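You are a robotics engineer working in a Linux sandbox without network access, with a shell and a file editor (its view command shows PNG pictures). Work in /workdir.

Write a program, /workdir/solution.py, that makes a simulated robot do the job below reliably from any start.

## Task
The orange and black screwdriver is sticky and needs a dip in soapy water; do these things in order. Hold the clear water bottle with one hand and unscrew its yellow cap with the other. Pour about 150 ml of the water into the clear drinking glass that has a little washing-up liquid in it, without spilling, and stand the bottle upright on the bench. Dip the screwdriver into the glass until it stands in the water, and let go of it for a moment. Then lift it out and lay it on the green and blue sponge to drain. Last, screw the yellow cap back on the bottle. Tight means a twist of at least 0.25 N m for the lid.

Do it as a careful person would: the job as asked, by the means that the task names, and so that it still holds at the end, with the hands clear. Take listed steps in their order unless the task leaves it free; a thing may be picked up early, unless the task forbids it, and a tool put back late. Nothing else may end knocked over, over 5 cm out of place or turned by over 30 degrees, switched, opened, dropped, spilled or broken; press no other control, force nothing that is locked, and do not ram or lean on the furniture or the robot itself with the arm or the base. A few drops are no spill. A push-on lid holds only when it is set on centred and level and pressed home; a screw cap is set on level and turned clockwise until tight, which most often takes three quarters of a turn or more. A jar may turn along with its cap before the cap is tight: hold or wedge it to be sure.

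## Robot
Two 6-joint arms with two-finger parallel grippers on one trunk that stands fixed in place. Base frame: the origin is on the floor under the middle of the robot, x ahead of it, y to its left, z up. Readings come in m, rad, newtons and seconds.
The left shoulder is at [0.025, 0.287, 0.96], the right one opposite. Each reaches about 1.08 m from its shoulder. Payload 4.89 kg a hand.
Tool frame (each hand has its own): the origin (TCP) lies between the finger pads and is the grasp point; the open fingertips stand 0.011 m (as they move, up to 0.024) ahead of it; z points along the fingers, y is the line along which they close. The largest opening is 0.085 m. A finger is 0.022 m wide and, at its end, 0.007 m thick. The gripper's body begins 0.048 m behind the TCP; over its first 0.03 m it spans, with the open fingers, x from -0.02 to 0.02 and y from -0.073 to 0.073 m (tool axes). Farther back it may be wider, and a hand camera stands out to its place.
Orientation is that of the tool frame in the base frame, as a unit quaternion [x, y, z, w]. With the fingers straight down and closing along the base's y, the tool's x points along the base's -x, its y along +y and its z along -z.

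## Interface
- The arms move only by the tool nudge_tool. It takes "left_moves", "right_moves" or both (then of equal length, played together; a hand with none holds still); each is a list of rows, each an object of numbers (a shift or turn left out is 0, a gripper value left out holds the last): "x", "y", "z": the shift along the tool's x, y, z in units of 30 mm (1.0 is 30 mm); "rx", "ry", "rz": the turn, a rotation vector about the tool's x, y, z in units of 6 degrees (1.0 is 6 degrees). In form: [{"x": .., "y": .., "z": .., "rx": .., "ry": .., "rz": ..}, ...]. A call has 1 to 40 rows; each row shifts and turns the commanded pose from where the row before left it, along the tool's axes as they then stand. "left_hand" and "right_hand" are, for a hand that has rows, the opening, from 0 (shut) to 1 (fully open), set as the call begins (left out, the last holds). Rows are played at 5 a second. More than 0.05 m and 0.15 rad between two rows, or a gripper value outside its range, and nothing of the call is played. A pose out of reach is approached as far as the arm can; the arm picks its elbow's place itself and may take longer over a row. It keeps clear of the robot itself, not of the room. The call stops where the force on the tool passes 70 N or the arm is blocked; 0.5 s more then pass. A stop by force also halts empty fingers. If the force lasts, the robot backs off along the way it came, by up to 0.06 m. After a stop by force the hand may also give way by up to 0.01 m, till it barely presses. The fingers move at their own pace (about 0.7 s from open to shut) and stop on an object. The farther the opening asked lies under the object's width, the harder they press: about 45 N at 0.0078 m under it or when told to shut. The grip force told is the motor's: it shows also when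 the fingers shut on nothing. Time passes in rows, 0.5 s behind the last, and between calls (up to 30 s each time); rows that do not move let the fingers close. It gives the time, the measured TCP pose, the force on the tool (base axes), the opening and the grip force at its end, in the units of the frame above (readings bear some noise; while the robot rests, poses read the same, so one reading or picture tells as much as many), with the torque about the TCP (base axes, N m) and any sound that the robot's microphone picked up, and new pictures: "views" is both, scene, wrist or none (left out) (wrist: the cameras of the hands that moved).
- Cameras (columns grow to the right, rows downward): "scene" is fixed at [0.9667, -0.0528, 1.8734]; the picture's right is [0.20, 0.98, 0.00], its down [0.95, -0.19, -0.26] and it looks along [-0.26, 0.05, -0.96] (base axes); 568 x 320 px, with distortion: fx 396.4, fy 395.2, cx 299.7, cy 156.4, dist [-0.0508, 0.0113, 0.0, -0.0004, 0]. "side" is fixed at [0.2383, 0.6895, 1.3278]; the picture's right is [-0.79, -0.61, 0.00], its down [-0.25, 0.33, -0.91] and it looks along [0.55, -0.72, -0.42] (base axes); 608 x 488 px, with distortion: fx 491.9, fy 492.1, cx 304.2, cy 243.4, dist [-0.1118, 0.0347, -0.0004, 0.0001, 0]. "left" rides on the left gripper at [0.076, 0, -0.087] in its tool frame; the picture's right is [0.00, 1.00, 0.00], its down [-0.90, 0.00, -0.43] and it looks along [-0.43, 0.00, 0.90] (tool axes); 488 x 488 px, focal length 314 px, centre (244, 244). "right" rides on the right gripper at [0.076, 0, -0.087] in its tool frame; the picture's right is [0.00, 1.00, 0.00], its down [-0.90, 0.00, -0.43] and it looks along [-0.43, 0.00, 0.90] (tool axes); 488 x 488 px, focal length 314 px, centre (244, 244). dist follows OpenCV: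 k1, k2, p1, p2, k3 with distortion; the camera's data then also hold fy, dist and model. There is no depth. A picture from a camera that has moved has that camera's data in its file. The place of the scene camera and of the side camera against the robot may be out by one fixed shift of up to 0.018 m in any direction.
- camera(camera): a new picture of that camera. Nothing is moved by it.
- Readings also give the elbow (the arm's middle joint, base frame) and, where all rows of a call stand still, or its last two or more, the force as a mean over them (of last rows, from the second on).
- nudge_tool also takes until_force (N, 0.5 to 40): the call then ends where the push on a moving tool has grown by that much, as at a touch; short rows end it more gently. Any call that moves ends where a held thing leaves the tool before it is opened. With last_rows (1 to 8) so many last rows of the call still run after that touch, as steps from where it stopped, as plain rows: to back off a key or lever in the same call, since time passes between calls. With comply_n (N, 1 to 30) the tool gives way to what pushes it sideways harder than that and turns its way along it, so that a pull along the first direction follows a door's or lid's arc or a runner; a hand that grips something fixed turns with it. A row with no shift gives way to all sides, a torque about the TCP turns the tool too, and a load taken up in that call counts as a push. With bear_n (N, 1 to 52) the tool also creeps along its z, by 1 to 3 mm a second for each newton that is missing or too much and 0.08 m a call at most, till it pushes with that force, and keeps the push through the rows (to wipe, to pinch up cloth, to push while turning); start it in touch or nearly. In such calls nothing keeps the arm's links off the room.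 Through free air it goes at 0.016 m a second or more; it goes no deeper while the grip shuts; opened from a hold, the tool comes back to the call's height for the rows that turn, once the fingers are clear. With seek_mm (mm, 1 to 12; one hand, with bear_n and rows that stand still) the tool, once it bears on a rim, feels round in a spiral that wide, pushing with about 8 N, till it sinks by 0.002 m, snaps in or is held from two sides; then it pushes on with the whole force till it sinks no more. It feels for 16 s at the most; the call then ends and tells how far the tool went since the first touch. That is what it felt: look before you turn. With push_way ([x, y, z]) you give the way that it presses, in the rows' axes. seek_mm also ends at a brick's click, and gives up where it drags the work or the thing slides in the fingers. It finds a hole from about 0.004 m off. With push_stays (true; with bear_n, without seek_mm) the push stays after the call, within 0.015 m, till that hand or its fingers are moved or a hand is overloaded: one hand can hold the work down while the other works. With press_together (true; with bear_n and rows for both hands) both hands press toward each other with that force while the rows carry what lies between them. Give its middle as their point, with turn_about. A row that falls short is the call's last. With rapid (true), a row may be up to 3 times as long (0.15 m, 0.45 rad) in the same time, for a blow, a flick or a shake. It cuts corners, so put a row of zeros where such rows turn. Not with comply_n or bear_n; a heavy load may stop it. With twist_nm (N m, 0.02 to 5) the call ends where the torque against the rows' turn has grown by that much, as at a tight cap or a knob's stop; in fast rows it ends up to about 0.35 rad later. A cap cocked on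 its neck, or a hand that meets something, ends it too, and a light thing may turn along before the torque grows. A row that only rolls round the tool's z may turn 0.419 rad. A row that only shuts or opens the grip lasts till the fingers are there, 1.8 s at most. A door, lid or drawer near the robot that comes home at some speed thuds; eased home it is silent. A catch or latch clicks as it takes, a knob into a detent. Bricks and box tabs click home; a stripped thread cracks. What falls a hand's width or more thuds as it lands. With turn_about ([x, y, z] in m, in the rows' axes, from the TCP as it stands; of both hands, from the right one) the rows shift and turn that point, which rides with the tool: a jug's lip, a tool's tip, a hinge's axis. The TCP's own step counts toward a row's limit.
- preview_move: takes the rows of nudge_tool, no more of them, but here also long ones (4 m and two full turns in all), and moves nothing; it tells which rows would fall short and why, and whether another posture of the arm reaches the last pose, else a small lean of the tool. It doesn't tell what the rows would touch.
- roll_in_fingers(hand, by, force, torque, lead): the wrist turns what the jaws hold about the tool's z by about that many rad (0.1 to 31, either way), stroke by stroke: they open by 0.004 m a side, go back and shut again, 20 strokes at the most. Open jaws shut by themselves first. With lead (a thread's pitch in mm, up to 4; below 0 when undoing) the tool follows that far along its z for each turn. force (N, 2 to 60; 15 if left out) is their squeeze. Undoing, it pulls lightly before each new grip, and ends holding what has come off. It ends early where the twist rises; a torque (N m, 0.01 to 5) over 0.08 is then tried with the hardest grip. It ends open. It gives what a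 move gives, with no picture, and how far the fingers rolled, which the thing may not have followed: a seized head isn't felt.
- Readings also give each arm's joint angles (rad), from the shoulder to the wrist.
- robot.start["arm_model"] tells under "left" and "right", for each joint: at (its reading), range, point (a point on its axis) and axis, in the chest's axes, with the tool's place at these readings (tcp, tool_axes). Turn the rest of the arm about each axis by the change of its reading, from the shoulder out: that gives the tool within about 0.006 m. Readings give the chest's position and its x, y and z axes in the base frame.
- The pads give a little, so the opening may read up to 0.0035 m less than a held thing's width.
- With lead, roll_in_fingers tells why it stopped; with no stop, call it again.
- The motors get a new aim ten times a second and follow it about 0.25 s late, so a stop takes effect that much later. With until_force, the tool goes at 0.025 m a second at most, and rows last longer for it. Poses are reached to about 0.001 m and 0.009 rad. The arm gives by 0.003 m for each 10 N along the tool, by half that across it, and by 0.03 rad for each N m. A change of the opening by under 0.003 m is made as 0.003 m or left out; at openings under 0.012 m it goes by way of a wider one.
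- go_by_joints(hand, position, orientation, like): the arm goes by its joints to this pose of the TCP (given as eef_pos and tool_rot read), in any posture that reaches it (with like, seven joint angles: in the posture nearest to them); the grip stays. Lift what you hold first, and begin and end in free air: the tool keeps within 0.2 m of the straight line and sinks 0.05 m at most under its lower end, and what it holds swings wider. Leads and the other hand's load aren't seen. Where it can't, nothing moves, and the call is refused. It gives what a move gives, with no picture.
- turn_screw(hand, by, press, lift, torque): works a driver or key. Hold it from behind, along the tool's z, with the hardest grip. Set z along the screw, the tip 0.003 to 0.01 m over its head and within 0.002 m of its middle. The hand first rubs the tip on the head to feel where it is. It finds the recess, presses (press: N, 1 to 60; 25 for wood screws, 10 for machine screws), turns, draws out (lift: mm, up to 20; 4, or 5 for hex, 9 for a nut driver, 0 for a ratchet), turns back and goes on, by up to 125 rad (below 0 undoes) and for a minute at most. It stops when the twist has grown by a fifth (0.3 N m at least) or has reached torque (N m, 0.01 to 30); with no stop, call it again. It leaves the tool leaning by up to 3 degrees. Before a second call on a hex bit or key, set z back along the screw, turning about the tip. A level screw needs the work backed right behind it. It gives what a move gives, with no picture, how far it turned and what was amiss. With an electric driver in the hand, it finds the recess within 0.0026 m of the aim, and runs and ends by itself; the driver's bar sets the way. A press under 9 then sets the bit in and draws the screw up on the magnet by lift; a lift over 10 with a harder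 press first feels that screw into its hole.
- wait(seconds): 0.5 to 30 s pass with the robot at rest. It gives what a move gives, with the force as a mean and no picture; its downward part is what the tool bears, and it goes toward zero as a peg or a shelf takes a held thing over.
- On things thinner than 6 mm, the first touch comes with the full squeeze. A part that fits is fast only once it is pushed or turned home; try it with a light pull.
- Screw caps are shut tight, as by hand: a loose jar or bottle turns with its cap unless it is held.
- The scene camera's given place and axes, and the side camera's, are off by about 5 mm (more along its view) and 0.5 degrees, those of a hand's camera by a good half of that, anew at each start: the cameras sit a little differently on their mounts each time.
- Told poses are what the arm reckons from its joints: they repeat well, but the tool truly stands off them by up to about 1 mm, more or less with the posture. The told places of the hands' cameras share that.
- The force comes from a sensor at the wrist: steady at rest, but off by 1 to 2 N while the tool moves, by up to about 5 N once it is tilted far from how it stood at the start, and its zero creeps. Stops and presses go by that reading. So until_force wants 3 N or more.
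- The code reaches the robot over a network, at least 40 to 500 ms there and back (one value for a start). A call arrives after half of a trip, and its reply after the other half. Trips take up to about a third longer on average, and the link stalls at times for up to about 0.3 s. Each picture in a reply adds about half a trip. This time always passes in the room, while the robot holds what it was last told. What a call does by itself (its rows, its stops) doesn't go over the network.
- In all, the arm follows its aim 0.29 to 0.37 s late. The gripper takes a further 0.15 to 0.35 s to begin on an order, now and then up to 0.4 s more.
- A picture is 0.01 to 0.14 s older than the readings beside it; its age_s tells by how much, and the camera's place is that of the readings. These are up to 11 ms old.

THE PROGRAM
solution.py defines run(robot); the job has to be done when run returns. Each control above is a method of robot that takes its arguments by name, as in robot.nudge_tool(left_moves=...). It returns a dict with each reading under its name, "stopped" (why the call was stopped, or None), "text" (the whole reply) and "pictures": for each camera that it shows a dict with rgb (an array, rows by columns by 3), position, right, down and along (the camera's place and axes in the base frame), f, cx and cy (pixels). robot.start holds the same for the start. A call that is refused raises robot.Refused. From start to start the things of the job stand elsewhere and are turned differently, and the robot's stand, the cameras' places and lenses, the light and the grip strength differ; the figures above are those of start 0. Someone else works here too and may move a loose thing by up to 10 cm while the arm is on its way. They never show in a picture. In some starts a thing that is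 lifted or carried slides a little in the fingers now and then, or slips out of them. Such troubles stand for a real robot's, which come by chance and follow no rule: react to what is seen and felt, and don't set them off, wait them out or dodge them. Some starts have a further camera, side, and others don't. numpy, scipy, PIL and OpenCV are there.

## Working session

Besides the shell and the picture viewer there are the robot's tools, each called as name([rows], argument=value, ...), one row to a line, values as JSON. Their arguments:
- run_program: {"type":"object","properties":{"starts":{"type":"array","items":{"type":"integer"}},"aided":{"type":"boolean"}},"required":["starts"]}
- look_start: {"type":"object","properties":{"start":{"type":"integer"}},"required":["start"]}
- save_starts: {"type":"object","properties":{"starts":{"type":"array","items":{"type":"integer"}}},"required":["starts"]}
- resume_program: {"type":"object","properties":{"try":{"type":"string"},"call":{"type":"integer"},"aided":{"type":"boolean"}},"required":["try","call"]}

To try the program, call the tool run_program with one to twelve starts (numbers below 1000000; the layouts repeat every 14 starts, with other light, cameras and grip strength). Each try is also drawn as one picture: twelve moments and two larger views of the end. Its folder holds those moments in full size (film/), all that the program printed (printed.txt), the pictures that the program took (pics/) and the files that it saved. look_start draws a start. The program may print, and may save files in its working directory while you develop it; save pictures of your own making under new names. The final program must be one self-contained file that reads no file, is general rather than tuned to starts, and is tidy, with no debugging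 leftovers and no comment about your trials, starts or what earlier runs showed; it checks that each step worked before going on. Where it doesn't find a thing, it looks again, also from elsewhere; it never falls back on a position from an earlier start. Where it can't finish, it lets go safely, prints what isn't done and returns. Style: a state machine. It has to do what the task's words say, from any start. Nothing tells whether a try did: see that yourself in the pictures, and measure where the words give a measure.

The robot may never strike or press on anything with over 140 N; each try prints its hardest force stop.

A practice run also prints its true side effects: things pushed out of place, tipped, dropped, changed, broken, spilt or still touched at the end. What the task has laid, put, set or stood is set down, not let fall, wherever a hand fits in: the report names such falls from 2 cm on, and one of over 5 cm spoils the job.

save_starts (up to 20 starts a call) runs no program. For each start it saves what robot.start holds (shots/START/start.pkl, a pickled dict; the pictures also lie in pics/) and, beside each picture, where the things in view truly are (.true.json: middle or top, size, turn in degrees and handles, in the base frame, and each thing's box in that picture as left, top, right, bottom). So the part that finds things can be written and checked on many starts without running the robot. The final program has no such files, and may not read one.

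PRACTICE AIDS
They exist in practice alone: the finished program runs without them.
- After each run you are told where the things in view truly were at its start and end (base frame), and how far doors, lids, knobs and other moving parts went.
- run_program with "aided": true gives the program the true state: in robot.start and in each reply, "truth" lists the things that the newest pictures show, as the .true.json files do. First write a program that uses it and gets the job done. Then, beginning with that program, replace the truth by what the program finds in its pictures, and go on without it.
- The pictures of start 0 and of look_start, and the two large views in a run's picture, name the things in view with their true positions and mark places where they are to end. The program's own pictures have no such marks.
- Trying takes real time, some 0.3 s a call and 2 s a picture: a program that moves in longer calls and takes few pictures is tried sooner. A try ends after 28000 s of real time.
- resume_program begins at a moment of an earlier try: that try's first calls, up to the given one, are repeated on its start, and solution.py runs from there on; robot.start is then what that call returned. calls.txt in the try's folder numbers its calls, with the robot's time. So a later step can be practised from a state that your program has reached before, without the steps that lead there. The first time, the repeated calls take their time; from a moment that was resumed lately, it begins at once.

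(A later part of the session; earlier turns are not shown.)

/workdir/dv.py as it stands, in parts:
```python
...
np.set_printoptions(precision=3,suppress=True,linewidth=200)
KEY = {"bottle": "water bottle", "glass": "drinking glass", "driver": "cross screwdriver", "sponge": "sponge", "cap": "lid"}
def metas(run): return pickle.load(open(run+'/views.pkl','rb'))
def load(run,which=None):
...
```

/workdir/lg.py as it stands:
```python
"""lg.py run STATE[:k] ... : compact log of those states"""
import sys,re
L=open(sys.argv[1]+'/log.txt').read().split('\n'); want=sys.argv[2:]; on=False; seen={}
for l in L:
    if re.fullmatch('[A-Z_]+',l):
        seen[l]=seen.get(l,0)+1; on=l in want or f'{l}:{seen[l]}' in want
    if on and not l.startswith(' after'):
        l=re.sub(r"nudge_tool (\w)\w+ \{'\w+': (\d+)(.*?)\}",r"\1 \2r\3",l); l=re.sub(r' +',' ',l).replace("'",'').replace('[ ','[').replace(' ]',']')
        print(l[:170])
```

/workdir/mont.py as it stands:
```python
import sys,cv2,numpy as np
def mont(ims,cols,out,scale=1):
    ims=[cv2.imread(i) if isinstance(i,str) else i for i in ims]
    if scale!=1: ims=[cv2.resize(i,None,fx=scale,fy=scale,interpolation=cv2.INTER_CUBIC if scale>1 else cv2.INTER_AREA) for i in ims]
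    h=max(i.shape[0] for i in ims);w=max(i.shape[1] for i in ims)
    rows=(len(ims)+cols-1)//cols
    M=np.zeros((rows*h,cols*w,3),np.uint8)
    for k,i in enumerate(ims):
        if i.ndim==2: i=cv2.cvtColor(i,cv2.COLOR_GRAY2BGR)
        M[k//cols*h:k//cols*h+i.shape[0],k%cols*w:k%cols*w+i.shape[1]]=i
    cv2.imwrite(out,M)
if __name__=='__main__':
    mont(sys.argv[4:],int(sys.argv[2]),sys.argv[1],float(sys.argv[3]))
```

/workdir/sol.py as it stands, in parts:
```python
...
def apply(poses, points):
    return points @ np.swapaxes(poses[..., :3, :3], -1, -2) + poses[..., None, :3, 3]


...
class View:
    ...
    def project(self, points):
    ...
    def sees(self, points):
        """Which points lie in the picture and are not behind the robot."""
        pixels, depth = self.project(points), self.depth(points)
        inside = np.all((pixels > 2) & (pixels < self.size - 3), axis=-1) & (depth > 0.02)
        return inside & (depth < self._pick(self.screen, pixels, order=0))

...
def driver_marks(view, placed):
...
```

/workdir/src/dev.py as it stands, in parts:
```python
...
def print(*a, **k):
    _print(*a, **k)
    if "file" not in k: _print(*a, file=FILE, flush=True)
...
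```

View /workdir/v/a.png

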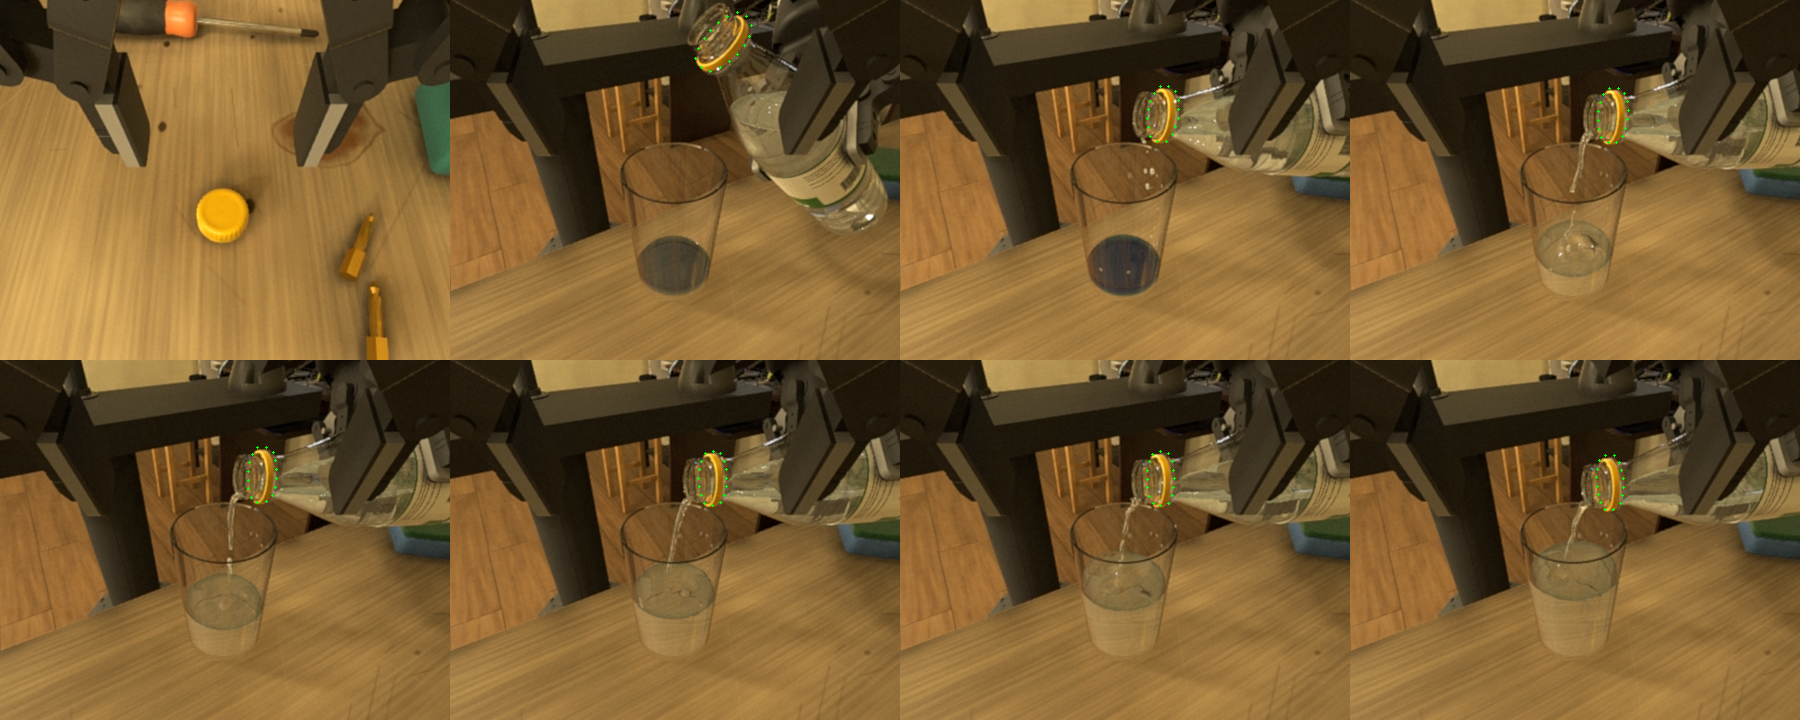

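```bash
cd /workdir && python3 lg.py runs/010_start2 STAND_BOTTLE TAKE_DRIVER:1 DIP:1 TAKE_DRIVER:4 DIP:4 TAKE_DRIVER:7 DRAIN TAKE_CAP:1 HOLD_BOTTLE:2 | grep -v "view\|hand: "; python3 lg.py runs/010_start2 DIP:3 | tail -12
```

```text
STAND_BOTTLE
 #79 t=177.8 r 24r [0.5222 -0.4404 1.1701] F [0.9 0.7 0.4] w 0.0851 
 #81 t=181.0 l 2r [0.6954 0.0927 0.8692] F [2.6 0. 0.9] w 0.0597 
 #82 t=184.2 l 12r [0.7182 0.0804 0.87] F [2.8 -1.7 1.7] w 0.0597 
 #83 t=185.2 l 2r, until_force: 6.0 [0.7181 0.0813 0.8652] F [2.9 -2.3 1.8] w 0.0597 
 #84 t=188.3 l 23r, until_force: 5.0 [0.7181 0.0813 0.8454] F [3.2 -2. 5.3] w 0.0597 stopped in row 13 (left hand): the force on the tool changed by as much as was asked;
 #86 t=192.3 l 9r [0.6 0.1363 0.8848] F [3.2 -2.3 4.1] w 0.0848 
 locate q [0.67]
 spot bottle [0.7408 0.0748 0.75] moved [21.5 -5.8 0.] err [17.8 -4.2 0.5] tilt 0
 #88 t=196.0 l 14r [0.6207 0.4397 1.1703] F [2.2 -3. 2.] w 0.0848 
TAKE_DRIVER
 #91 t=201.0 r 13r [0.7286 -0.339 0.8862] F [-0.1 0.1 0.4] w 0.0551 
 locate q [0.84]
 spot driver [0.6737 -0.3362 0.766] moved [-2.1 -0.4 0.] err [-3.7 0.9 1.] tilt 0
 #93 t=203.1 r 6r [0.7251 -0.3399 0.8255] F [0.6 0.1 0.2] w 0.0551 
 locate q [0.81]
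 spot driver [0.6735 -0.3367 0.766] moved [-0.2 -0.5 0.] err [-3.9 1.2 1.] tilt 0
 #95 t=204.9 r 5r [0.7256 -0.3412 0.7757] F [0.2 -0.3 0.5] w 0.0551 
 #97 t=209.0 r 10r [0.725 -0.3408 0.8665] F [0.6 0.1 -1.5] w 0.0333 
DIP
 #98 t=217.1 r 25r [0.6079 -0.0417 1.0368] F [1.5 0.8 -3.3] w 0.0333 
 #100 t=226.5 l 38r [0.6904 0.2389 1.0782] F [1.1 1.2 3.5] w 0.0848 
 #101 t=230.2 l 15r [0.7165 0.1677 1.0463] F [0.1 3.4 2.8] w 0.0848 
 locate q [0.82]
 spot glass [0.6628 -0.0364 0.75] moved [0.9 -1.5 0.] err [1.8 -1.4 0.] tilt 0
 inspect driver False moved [0. 0. 0.] deg 0.0 before err [-1. 0.1 4.1] tilt 79 after err [-1. 0.1 4.1] tilt 79
 #104 t=235.9 r 22r [0.7791 -0.2014 0.8657] F [0.1 -0.1 0.] w 0.0333 
 #105 t=237.8 r 6r [0.7789 -0.1998 0.8111] F [-0.3 0. 0.5] w 0.0333 
 #106 t=239.3 r 4r, until_force: 4.0 [0.7791 -0.1995 0.7958] F [0.3 0.1 0.1] w 0.0333 
 #107 t=242.3 r 23r, until_force: 3.0 [0.7791 -0.1994 0.7761] F [0.1 -0.2 1.] w 0.0333 stopped in row 12 (right hand): the force on the tool changed by as much as was ask
 #109 t=246.0 r 9r [0.7794 -0.1998 0.8559] F [0. 0. 0.2] w 0.0551 
 locate q [0.86]
 spot driver [0.727 -0.1995 0.766] moved [0. 0.5 0.] err [-4. 0.3 1.] tilt 0
TAKE_DRIVER
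 #161 t=383.7 l 38r [0.6474 0.3613 1.1342] F [2.9 -4. 4.1] w 0.0848 
 #162 t=387.4 l 15r [0.6201 0.4399 1.1698] F [2.3 -2.8 2.5] w 0.0848 
 #163 t=391.3 r 16r [0.5187 -0.4391 1.1701] F [-0.2 0. 0.] w 0.0551 
 #166 t=396.4 r 15r [0.78 -0.1985 0.8868] F [-0.1 -0.4 0.1] w 0.0551 
 locate q [0.89]
 spot driver [0.7268 -0.198 0.766] moved [0.2 0.1 0.] err [-3.2 0.9 1.] tilt 0
 #168 t=398.4 r 6r [0.7788 -0.1986 0.8262] F [0.1 0.1 0.8] w 0.0551 
 locate q [0.81]
 spot driver [0.7265 -0.1984 0.766] moved [-0.3 -0.4 0.] err [-3.5 0.6 1.] tilt 0
 #170 t=402.2 r 29r [0.7765 -0.2066 0.8083] F [0.7 1.1 -0.8] w 0.0551 stopped in row 16 (right hand): the force on the tool passed its limit at 70 N (the readings are fro
 setback: the right hand fell short (stopped in row 16 (right hand): the force on the tool passed its limit at 70 N (the readings are from after the stop); the commanded 
 #171 t=407.6 r 23r [0.5218 -0.4484 1.1666] F [0.7 0. -0.6] w 0.0551 
DIP
 #187 t=443.1 r 32r [0.7034 -0.0676 1.0396] F [0.7 -1.4 3.1] w 0.0333 
 #189 t=452.3 l 38r [0.6912 0.2386 1.0782] F [0.9 1.2 3.8] w 0.0848 
 #190 t=456.1 l 15r [0.7163 0.1668 1.0455] F [0.4 3.2 2.3] w 0.0848 
 locate q [0.83]
 spot glass [0.6631 -0.0363 0.75] moved [0.8 0.2 0.] err [2.1 -1.3 0.] tilt 0
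 inspect driver True moved [0.4 -0.3 2.3] deg 3.9 before err [0.6 1.3 3.5] tilt 77 after err [7.8 1.2 4.5] tilt 77
 #193 t=457.5 r 2r [0.7017 -0.0663 1.0393] F [0.6 -0.6 3.] w 0.0333 
 #194 t=463.0 r 24r, until_force: 5.0 [0.6755 -0.051 0.9281] F [0.4 -1. 3.2] w 0.0333 
 #195 t=465.9 r 23r, until_force: 4.0 [0.6715 -0.0486 0.9123] F [0.4 -0.9 4.2] w 0.0333 stopped in row 12 (right hand): the force on the tool changed by as much as was as
 #197 t=470.0 r 9r [0.5955 -0.052 0.9345] F [0.6 -0.7 4.] w 0.0851 
 #198 t=472.6 wait right {seconds: 2.0} [0.5956 -0.0519 0.9345] F [0.8 -0.9 3.8] w 0.0851 
 locate q [0.8, 0.96]
 spot driver [0.7206 -0.0553 0.9495] moved [24.2 0.2 -12.] err [7.7 -2.6 2.7] tilt 64
TAKE_DRIVER
 #201 t=481.3 l 38r [0.6473 0.3622 1.1344] F [3.3 -3.9 4.] w 0.0848 
 #202 t=485.0 l 15r [0.6203 0.4392 1.1704] F [2.5 -2.9 2.1] w 0.0848 
 #203 t=489.1 r 16r [0.5195 -0.4404 1.1697] F [-0.9 -0.4 0.3] w 0.0851 
 #206 t=496.0 r 25r [0.6305 -0.0078 0.9971] F [-0.5 -1.3 3.2] w 0.0851 
 locate q [0.9]
 spot driver [0.7183 -0.0576 0.9439] moved [-2.2 -2.2 -5.6] err [6.3 -4.4 -3.1] tilt 64
 #208 t=498.1 r 6r [0.6596 -0.0362 0.9455] F [-0.4 0. 3.7] w 0.0851 
 locate q [0.88]
 spot driver [0.7173 -0.056 0.9467] moved [-1.1 1.6 2.8] err [6. -3.2 -0.7] tilt 64
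 #210 t=500.0 r 5r [0.6892 -0.0446 0.9082] F [-0.5 -0.6 2.9] w 0.0851 
 #212 t=505.3 r 14r [0.7398 -0.0643 1.0329] F [-0.4 -0.5 1.5] w 0.0333 
 #213 t=507.9 wait right {seconds: 2.0} [0.7398 -0.0643 1.0329] F [-0.5 -0.4 1.5] w 0.0333 
DRAIN
 #214 t=514.6 r 30r [0.665 0.2269 0.9008] F [-0.6 -0.4 -0.2] w 0.032 
 locate q [0.74, 0.49]
 spot sponge [0.674 0.2506 0.75] moved [-2.7 2.7 0.] err [-1. -0.4 0.] tilt None
 inspect driver True moved [-1. -2. 3.2] deg 0.8 before err [-2.6 -0.7 -7.5] tilt 14 after err [-3.6 -2.6 -5.8] tilt 14
 #217 t=516.8 r 6r [0.6635 0.2308 0.8429] F [-0.9 0.2 -0.1] w 0.032 
 #218 t=518.1 r 3r, until_force: 4.0 [0.6637 0.2309 0.8279] F [-0.5 0. 0.] w 0.032 
 #219 t=521.9 r 23r, until_force: 3.0 [0.6635 0.2308 0.8045] F [-0.7 0.1 1.4] w 0.032 stopped in row 15 (right hand): the force on the tool changed by as much as was aske
 #221 t=525.8 r 9r [0.6473 0.199 0.8759] F [-0.1 0.2 -0.4] w 0.0548 
 locate q [0.7]
 spot driver [0.6411 0.1898 0.798] moved [0.9 2.8 0.] err [-2.7 0.2 2.] tilt 16
 #223 t=531.5 r 24r [0.5205 -0.4397 1.1701] F [-0.3 0.7 0.1] w 0.0548 
TAKE_CAP
 #226 t=536.5 r 14r [0.7989 -0.5217 0.8952] F [-0.8 0.3 0.8] w 0.0601 
 locate q [1.0]
 spot cap [0.798 -0.5201 0.75] moved [-0.8 0.8 0.] err [-1. 0.9 0.5] tilt 0
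 #228 t=538.7 r 7r [0.7977 -0.5203 0.8095] F [-0.7 -0.3 0.6] w 0.0601 
 locate q [1.0]
 spot cap [0.798 -0.5206 0.75] moved [0. -0.4 0.] err [-1. 0.4 0.5] tilt 0
 #230 t=540.3 r 4r [0.798 -0.5204 0.7744] F [-0.5 0. 0.7] w 0.0601 
 #232 t=543.9 r 7r [0.7978 -0.5208 0.8447] F [-0.8 0. -0.3] w 0.0314 
HOLD_BOTTLE
 #233 t=546.0 r 24r [0.7304 -0.5017 0.9222] F [-0.1 0. 0.2] w 0.0 stopped in row 7 (right hand): the held thing left the tool; the commanded pose is now the measured one
 TEXT [heard: thud]
 setback: the cap slipped out of the fingers
 #234 t=549.2 r 12r [0.5198 -0.4395 1.1699] F [0.1 -0.4 0.7] w 0.0 
 spot glass [0.6624 -0.0365 0.75] moved [-0.2 0.2 0.] err [1.4 -1.5 0.] tilt 0
 view 43 right
 inspect driver False moved [0. 0. 0.] deg 0.0 before err [-0.4 0.3 4.8] tilt 81 after err [-0.4 0.3 4.8] tilt 81
 #154 t=365.1 r 22r [0.7782 -0.2005 0.8656] F [-0.2 -0.4 0.4] w 0.0323 
 #155 t=367.0 r 6r [0.7792 -0.1998 0.8111] F [0. -0.2 0.] w 0.0323 
 #156 t=368.5 r 4r, until_force: 4.0 [0.7785 -0.2004 0.7957] F [-0.3 -0.1 0.] w 0.0323 
 #157 t=371.5 r 23r, until_force: 3.0 [0.7784 -0.2008 0.7763] F [-0.5 -0.3 1.3] w 0.0323 stopped in row 12 (right hand): the force on the tool changed by as much as was a
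 #158 t=372.8 r 1r, right_hand: 0.6470588235294117 [0.7784 -0.2009 0.7762] F [0. -0.4 1.] w 0.0551 
 #159 t=375.3 r 9r [0.7785 -0.2003 0.8564] F [-0.1 -0.6 0.4] w 0.0551 
 view 44 right
 locate q [0.87]
 spot driver [0.7265 -0.1981 0.766] moved [-0.5 1.9 0.] err [-3.5 0.7 1.] tilt 0
```

```bash
cd /workdir && python3 - <<'E'
from dv import *
M=metas('runs/010_start2'); print([(i,m['state'][:6],m['camera'][0]) for i,m in enumerate(M) if 26<i<80 and m['state'] in('DIP','DRAIN','TAKE_CAP','HOLD_BOTTLE')])
idx=[i for i,m in enumerate(M) if m['state']=='DIP'][:2]+[i for i,m in enumerate(M) if m['state']=='DIP'][-2:]+[i for i,m in enumerate(M) if m['state']=='DRAIN' and m['camera']!='scene']+[i for i,m in enumerate(M) if m['state']=='TAKE_CAP' and m['camera']!='scene'][-1:]+[i for i,m in enumerate(M) if m['state']=='HOLD_BOTTLE' and m['camera']!='scene'][-1:]
ims=[]
for v,m in load('runs/010_start2',idx):
    im=cv2.convertScaleAbs(cv2.imread(m['file']),alpha=1.2); a=m['arms'][1]
    if a[2] and a[2][0]=='driver':
        P=a[0]@a[2][1]
        for mk in driver_marks(v,P):
            for p,s in zip(v.project(apply(P,mk.points)),v.sees(apply(P,mk.points))): cv2.circle(im,tuple(p.round().astype(int)),1,(0,255,0) if s else (255,0,0),-1)
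    cv2.putText(im,str(m['i']),(3,15),0,.5,(255,255,255)); ims.append(im); print(m['i'],m['truth'].get('cross screwdriver'),m['truth'].get('lid',{}).get('tilt'))
mont(ims,4,'v/a.png',0.95)
E
```

```text
[(30, 'DIP', 'l'), (31, 'DIP', 'r'), (36, 'DIP', 'l'), (37, 'DIP', 'r'), (42, 'DIP', 'l'), (43, 'DIP', 'r'), (53, 'DIP', 'l'), (54, 'DIP', 'r'), (60, 'DRAIN', 'r'), (61, 'DRAIN', 's'), (63, 'TAKE_C', 's'), (64, 'TAKE_C', 'r'), (65, 'TAKE_C', 'r'), (71, 'TAKE_C', 's'), (72, 'TAKE_C', 'r'), (73, 'TAKE_C', 'r'), (74, 'HOLD_B', 's'), (75, 'HOLD_B', 'l')]
30 {'name': 'cross screwdriver', 'centre': [0.615, -0.035, 0.983], 'size': [0.204, 0.034, 0.031], 'yaw': 0.0, 'tilt': 79, 'foot_top_z': [0.878, 1.087], 'handles': [[0.6, -0.035, 1.037]]} None
31 {'name': 'cross screwdriver', 'centre': [0.615, -0.035, 0.983], 'size': [0.204, 0.034, 0.031], 'yaw': 0.0, 'tilt': 79, 'foot_top_z': [0.878, 1.087], 'handles': [[0.6, -0.035, 1.037]]} None
53 {'name': 'cross screwdriver', 'centre': [0.701, -0.062, 0.986], 'size': [0.204, 0.034, 0.031], 'yaw': 151.0, 'tilt': 77, 'foot_top_z': [0.882, 1.09], 'handles': [[0.714, -0.068, 1.04]]} None
54 {'name': 'cross screwdriver', 'centre': [0.701, -0.062, 0.986], 'size': [0.204, 0.034, 0.031], 'yaw': 151.0, 'tilt': 77, 'foot_top_z': [0.882, 1.09], 'handles': [[0.714, -0.068, 1.04]]} None
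60 {'name': 'cross screwdriver', 'centre': [0.693, 0.276, 0.896], 'size': [0.204, 0.034, 0.031], 'yaw': 61.0, 'tilt': 14, 'foot_top_z': [0.871, 0.921], 'handles': [[0.666, 0.226, 0.892]]} None
73 {'name': 'cross screwdriver', 'centre': [0.693, 0.279, 0.796], 'size': [0.204, 0.034, 0.031], 'yaw': 60.0, 'tilt': 16, 'foot_top_z': [0.772, 0.819], 'handles': [[0.665, 0.23, 0.797]]} 0
75 {'name': 'cross screwdriver', 'centre': [0.693, 0.279, 0.796], 'size': [0.204, 0.034, 0.031], 'yaw': 60.0, 'tilt': 16, 'foot_top_z': [0.772, 0.819], 'handles': [[0.665, 0.23, 0.797]]} 1
```

View /workdir/v/a.png

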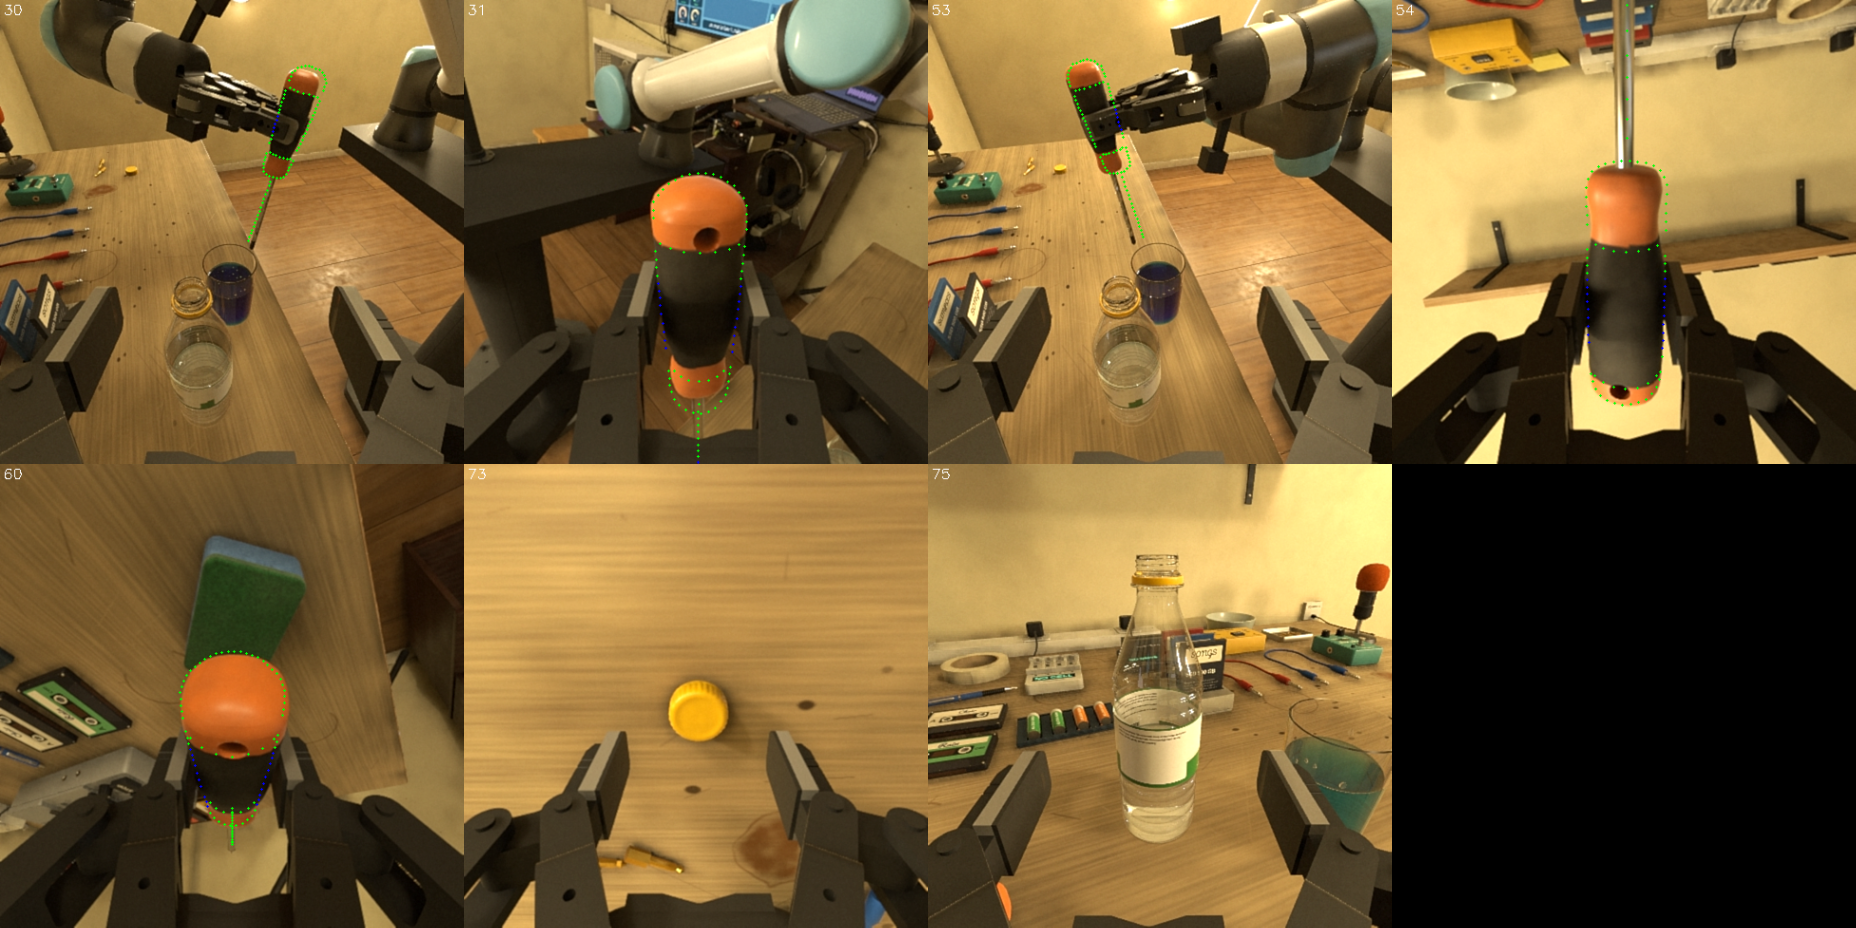

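```bash
cd /workdir && cat src/1_core.py
```

```text
"""Pour water into a glass of soap, dip a screwdriver in it, drain it on a sponge, recap the bottle.

The file has five parts: geometry, the robot, sight, a model of the bench with a planner on it,
and the state machine that does the job. Lengths are in m, angles in rad, volumes in ml.
"""
import itertools
import math
from collections import Counter, namedtuple
from contextlib import contextmanager, suppress
from enum import Enum

import cv2
import numpy as np
from scipy import ndimage
from scipy.spatial.transform import Rotation, Slerp

BENCH = 0.75
UP = np.array([0.0, 0.0, 1.0])
AHEAD = np.array([1.0, 0.0, 0.0])
DEG = math.pi / 180

# The things are round: each is a table of (distance along its axis, radius there).
BOTTLE = np.array([[0, .026], [.008, .032], [.136, .032], [.19, .013], [.193, .017], [.2, .017],
                   [.203, .014], [.213, .0135]])
RING = np.array([[.1965, .016], [.2015, .016]])
CAP = np.array([[0, .016], [.0115, .016], [.013, .0145]])
HANDLE = np.array([[.001, .007], [.004, .012], [.009, .0158], [.02, .0165], [.05, .0157], [.082, .0133],
                   [.1, .0135], [.104, .012], [.106, .009]])
DRIVER = np.vstack([HANDLE, [[.108, .003], [.204, .003]]])
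GLASS_INSIDE = np.array([[.011, .029], [.11, .0335]])
MOUTH, LIP_RADIUS, CAP_SEAT, CAP_HEIGHT = 0.213, 0.012, 0.203, 0.013
DRIVER_LENGTH, HANDLE_RADIUS, DRIVER_BALANCE = 0.204, 0.016, 0.058
HANDLE_BANDS = (0.02, 0.0815)  # the handle is black between these, orange outside
GLASS_RIM, GLASS_RADIUS, GLASS_FLOOR, SOAP_LEVEL = 0.11, 0.035, 0.011, 0.018
SPONGE_SIZE = (0.09, 0.06, 0.032)
GLASS = np.array([[0, GLASS_RADIUS - 0.003], [GLASS_RIM, GLASS_RADIUS + 0.001]])
PROFILES = {"bottle": BOTTLE, "cap": CAP, "driver": DRIVER, "glass": GLASS}

WANTED, TIGHTENING_TORQUE = 150.0, 0.45
FIRST_TILT, LAST_TILT = 45 * DEG, 106 * DEG


class Setback(Exception):
    """A step did not work; the state machine decides what to do next."""


# ---------------------------------------------------------------- geometry

def dot(a, b):
    return np.sum(a * b, axis=-1, keepdims=True)


def length(v):
    return np.linalg.norm(v, axis=-1)


def unit(v):
    return v / np.maximum(length(v), 1e-9)[..., None]


def heading(angle):
    angle = np.asarray(angle, float)
    return np.stack([np.cos(angle), np.sin(angle), np.zeros_like(angle)], axis=-1)


def bearing(v):
    return np.arctan2(v[..., 1], v[..., 0])


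def level(v):
    return v * [1.0, 1.0, 0.0]


def on_bench(xy, height=0.0):
    xy = np.asarray(xy, float)[..., :2]
    return np.concatenate([xy, np.full_like(xy[..., :1], BENCH + height)], axis=-1)


def around(count):
    return np.arange(count) * 2 * math.pi / count


def ramp(value, low, high):
    return np.clip((value - low) / (high - low), 0.0, 1.0)


def pose(position, z, x):
    """4x4 poses with their z along z and their x as near to x as can be."""
    position, z, x = np.broadcast_arrays(position, z, x)
    z = unit(z)
    x = unit(x - dot(x, z) * z)
    poses = np.zeros(z.shape[:-1] + (4, 4))
    poses[..., :3, :] = np.stack([x, np.cross(z, x), z, position], axis=-1)
    poses[..., 3, 3] = 1.0
    return poses


def place_of(poses):
    return poses[..., :3, 3]


def moved(poses, shift):
    return pose(place_of(poses) + shift, poses[..., :3, 2], poses[..., :3, 0])


def raised(poses, height):
    return moved(poses, height * UP)


def backed(poses, distance):
    return moved(poses, -distance * poses[..., :3, 2])


def apply(poses, points):
    return points @ np.swapaxes(poses[..., :3, :3], -1, -2) + poses[..., None, :3, 3]


def course(*poses):
    """Key poses, for one candidate or for many, stacked into paths."""
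    return np.stack(np.broadcast_arrays(*poses), axis=-3)


def strides(poses):
    """The shifts and the turns between successive poses."""
    turns = Rotation.from_matrix(poses[:, :3, :3])
    return length(np.diff(place_of(poses), axis=0)), (turns[:-1].inv() * turns[1:]).magnitude()


def resample(poses, step, turn, ease=1):
    """The path in strides no longer than step and turn, speeding up and down over ease strides."""
    shifts, turns = strides(poses)
    marks = np.concatenate([[0], np.cumsum(np.maximum(shifts / step, turns / turn) + 1e-6)])
    for count in itertools.count(1):
        index = np.arange(count)
        weights = np.minimum(1.0, np.minimum(index + 1, count - index) / ease)
        if weights.sum() >= marks[-1]:
            break
    at = np.minimum(np.concatenate([[0], np.cumsum(weights)]) * marks[-1] / weights.sum(), marks[-1])
    axes = Slerp(marks, Rotation.from_matrix(poses[:, :3, :3]))(at).as_matrix()
    places = np.stack([np.interp(at, marks, column) for column in place_of(poses).T], axis=-1)
    return pose(places, axes[:, :, 2], axes[:, :, 0])


def axis_pose(origin, axis):
    """A pose for a round thing: its z is the thing's axis."""
    return pose(origin, axis, np.where(np.abs(axis[..., 2:]) < 0.9, UP, AHEAD))


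def balls_along(profile, spacing=0.018):
    """Spheres (x, y, z, radius) on the z axis that stand in for a round thing."""
    inset = 0.6 * profile[0, 1]
    span = profile[-1, 0] - inset
    along = inset + np.linspace(0, span, max(1, round(span / spacing)))
    return np.column_stack([0 * along, 0 * along, along, np.interp(along, *profile.T) + 0.002])


def carried(poses, balls):
    places = apply(poses, balls[..., :3])
    return np.concatenate([places, np.broadcast_to(balls[..., 3:], places.shape[:-1] + (1,))], axis=-1)


def gaps_between(balls, others):
    """The gap from each of the spheres to the nearest of the others."""
    a, b = balls[..., :3], others[:, :3]
    squares = dot(a, a) - 2 * a @ b.T + dot(b, b).T
    return (np.sqrt(np.maximum(squares, 0)) - others[:, 3]).min(axis=-1) - balls[..., 3]


# ---------------------------------------------------------------- the robot

UPPER_ARM, FOREARM, WRIST_SIDE, WRIST_LINK, HAND_LENGTH = 0.425, 0.392, 0.134, 0.1, 0.242
FULL_OPENING, FINGERTIP, FINGER_WIDTH = 0.085, 0.023, 0.022
CAMERA_PLACE, CAMERA_TILT = np.array([0.076, 0.0, -0.0875]), math.asin(0.43)
FIRST_PAD = 27  # among an arm's spheres, the finger pads and the held thing come from here on

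Load = namedtuple("Load", "name pose width")  # a held thing, its pose in the tool frame


def hand_balls(opening):
    """Spheres that cover the gripper and its camera, in the tool frame; the pads come last."""
    shut, half = 1 - opening / FULL_OPENING, opening / 2
    knuckle = np.array([0, 0.055 - 0.005 * shut, -0.085 + 0.022 * shut, 0.018])
    finger = np.array([0, half + 0.015, -0.045 + 0.018 * shut, 0.016])
    pads = [[0, half + 0.002, z + 0.012 * shut, 0.01] for z in (-0.014, 0.002)]
    body = [[0, 0, -0.135, .042], [0, 0, -0.095, .04], [0.085, 0, -0.1, .027], [0.055, 0, -0.115, .015],
            [-0.043, 0, -0.1, .024]]
    sides = np.array([knuckle, (knuckle + finger) / 2, finger, *pads])
    return np.vstack([body, np.stack([sides, sides * [1, -1, 1, 1]], axis=1).reshape(-1, 4)])


class Arm:
    """Kinematics, shape and latest readings of one arm.

    Each tool pose has two wrist postures: the plain one suits work from above, the flipped one
    keeps the wrist high when the hand is level.
    """

    def __init__(self, name, start):
        model = start["arm_model"][name]
        self.name = name
        self.side = 1.0 if name == "left" else -1.0
        self.base = np.add(start["chest position"], model["point"][0])
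        self.limits = np.delete(np.array(model["range"]), 2, axis=0)
        self.load = None
        self.read(start)

    def read(self, reply):
        axes = Rotation.from_quat(reply[self.name + "_tool_rot"]).as_matrix()
        self.pose = pose(np.array(reply[self.name + "_eef_pos"]), axes[:, 2], axes[:, 0])
        self.joints = np.delete(reply[self.name + "_joint angles"], 2)
        self.flipped = bool(self.joints[4] < 0)
        self.opening = reply[self.name + "_grip_width"]
        self.force = np.array(reply[self.name + "_wrist_force"])

    def holds(self, name):
        return self.load is not None and self.load.name == name

    def home(self, flipped):
        """A pose well above the bench on the arm's own side."""
        place = np.array([0.62 if flipped else 0.52, 0.44 * self.side, 1.17])
        return pose(place, AHEAD - 0.5 * UP, UP) if flipped else pose(place, -UP, -AHEAD)

    def _plane(self, swing):
        return heading(-self.side * swing), heading(-self.side * (swing + math.pi / 2))

    def solve(self, poses, flipped):
        """Joint angles for the poses, NaN where they are out of reach."""
        x, y, z = (poses[..., :3, i] for i in range(3))
        wrist = place_of(poses) - HAND_LENGTH * z - self.base
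        sign = -1.0 if flipped else 1.0
        with np.errstate(invalid="ignore"):
            swing = -self.side * bearing(wrist) - np.arcsin(WRIST_SIDE / length(level(wrist)))
            out, inward = self._plane(swing)
            pitch = np.arctan2(-sign * dot(z, out)[..., 0], -sign * z[..., 2])
            link = np.cos(pitch)[..., None] * out - np.sin(pitch)[..., None] * UP
            end = wrist - WRIST_LINK * link
            far, high = dot(end, out)[..., 0], end[..., 2]
            elbow = np.arccos((far ** 2 + high ** 2 - UPPER_ARM ** 2 - FOREARM ** 2) / (2 * UPPER_ARM * FOREARM))
            shoulder = np.arctan2(far, high) - np.arctan2(FOREARM * np.sin(elbow), UPPER_ARM + FOREARM * np.cos(elbow))
            middle = self.limits[3].mean()
            bend = (shoulder + elbow - pitch - middle + math.pi) % (2 * math.pi) + middle - math.pi
            yaw = sign * np.arccos(np.clip(dot(z, inward)[..., 0], -1, 1))
            roll = np.arctan2(-self.side * dot(y, link), -dot(x, link))[..., 0]
        return np.stack([swing, shoulder, elbow, bend, yaw, roll], axis=-1)

    def frames(self, joints):
        """The tool's poses, and spheres that cover the links and the wrist."""
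        _, shoulder, elbow, bend, yaw, roll = (joints[..., i, None] for i in range(6))
        out, inward = self._plane(joints[..., 0])
        pitch = shoulder + elbow - bend
        knee = self.base + UPPER_ARM * (np.sin(shoulder) * out + np.cos(shoulder) * UP)
        end = knee + FOREARM * (np.sin(shoulder + elbow) * out + np.cos(shoulder + elbow) * UP)
        link = np.cos(pitch) * out - np.sin(pitch) * UP
        z = np.cos(yaw) * inward - np.sin(yaw) * (np.sin(pitch) * out + np.cos(pitch) * UP)
        x = self.side * np.sin(roll) * np.cross(z, link) - np.cos(roll) * link
        corner = end + WRIST_SIDE * inward
        wrist = corner + WRIST_LINK * link
        places = ([self.base + part * (knee - self.base) + WRIST_SIDE * inward for part in (0.4, 0.7, 1.0)]
                  + [knee + part * (end - knee) for part in (0, 0.2, 0.37, 0.54, 0.7, 0.85, 1.0)]
                  + [end + 0.065 * inward, corner - 0.015 * link, corner + 0.045 * link,
                     wrist - 0.015 * z, wrist + 0.03 * z, wrist + 0.07 * z])
        radii = np.array([.06, .06, .075, .068, .05, .047, .047, .047, .047, .058, .045, .05, .045, .05, .045, .043])
        places = np.stack(places, axis=-2)
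        balls = np.concatenate([places, np.broadcast_to(radii[:, None], places.shape[:-1] + (1,))], axis=-1)
        return pose(wrist + HAND_LENGTH * z, z, x), balls

    def balls(self, joints, opening, load):
        """Spheres for links, wrist, hand and held thing, in this order."""
        tool, links = self.frames(joints)
        parts = [links, carried(tool, hand_balls(opening))]
        if load is not None:
            parts.append(carried(tool @ load.pose, balls_along(PROFILES[load.name])))
        return np.concatenate(parts, axis=-2)

    def balls_now(self):
        return self.balls(self.joints, self.opening, self.load)

    def freedom(self, joints):
        """How far the joints are from their ends and from singular postures, scaled like a gap."""
        to_ends = np.minimum(joints - self.limits[:, 0], self.limits[:, 1] - joints).min(axis=-1)
        return np.minimum.reduce([0.15 * (to_ends - 0.03), 0.1 * (joints[..., 2] - 0.2),
                                  0.1 * (np.abs(np.sin(joints[..., 4])) - 0.15)])


class Dropped(Setback):
    """A held thing has left the fingers."""

    def __init__(self, name):
        super().__init__(f"the {name} slipped out of the fingers")
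        self.name = name


class Rig:
    """The robot's controls, in terms of poses."""

    def __init__(self, robot):
        self.robot = robot
        self.left, self.right = self.arms = Arm("left", robot.start), Arm("right", robot.start)

    def other(self, arm):
        return self.left if arm is self.right else self.right

    def call(self, control, **arguments):
        try:
            reply = getattr(self.robot, control)(**arguments)
        except self.robot.Refused as refusal:
            raise Setback(f"{control} was refused: {refusal}") from refusal
        for arm in self.arms:
            arm.read(reply)
        for arm in self.arms:
            if arm.load is not None and arm.opening < 0.6 * arm.load.width:
                name, arm.load = arm.load.name, None
                raise Dropped(name)
        return reply

    def follow(self, arm, poses, step=0.035, turn=0.12, touch=None):
        """Move through the poses. With touch (N), stop at that push and tell whether it came."""
        path = np.concatenate([arm.pose[None], np.reshape(poses, (-1, 4, 4))])
        path = resample(path, step, turn, ease=1 if touch else 3)[1:]
        options = {"until_force": touch} if touch else {}
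        while len(path):
            batch, path = path[:38], path[38:]
            stops = resample(np.stack([arm.pose, batch[0]]), 0.045, 0.14)[:-1]
            steps = np.concatenate([stops, batch])
            steps = np.linalg.inv(steps[:-1]) @ steps[1:]
            numbers = np.hstack([place_of(steps) / 0.03, Rotation.from_matrix(steps[:, :3, :3]).as_rotvec() / (6 * DEG)])
            rows = [dict(zip(("x", "y", "z", "rx", "ry", "rz"), row)) for row in numbers.round(5).tolist()]
            reply = self.call("nudge_tool", **{arm.name + "_moves": rows}, **options)
            if reply["stopped"] and touch:
                return True
            shift, twist = strides(np.stack([arm.pose, batch[-1]]))
            if reply["stopped"] or shift[0] > 0.012 or twist[0] > 0.06:
                raise Setback(f"the {arm.name} hand fell short ({reply['stopped'] or 'out of reach'})")
        return False

    def fingers(self, arm, opening):
        self.call("nudge_tool", **{arm.name + "_moves": [{"x": 0}], arm.name + "_hand": min(1.0, opening / FULL_OPENING)})

    def release(self, arm, opening):
        arm.load = None
        self.fingers(arm, opening)
        if arm.opening < opening - 0.008:
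            self.wait(1.0)

    def wait(self, seconds):
        self.call("wait", seconds=seconds)

    def change_posture(self, arm, flipped):
        goal = arm.home(flipped)
        self.call("go_by_joints", hand=arm.name, position=place_of(goal).tolist(),
                  orientation=Rotation.from_matrix(goal[:3, :3]).as_quat().tolist(),
                  like=np.insert(arm.solve(goal, flipped), 2, 0.0).tolist())
        if arm.flipped != flipped:
            raise Setback(f"the {arm.name} wrist did not change its posture")

    def picture(self, camera):
        return self.robot.camera(camera=camera)["pictures"][camera]
```

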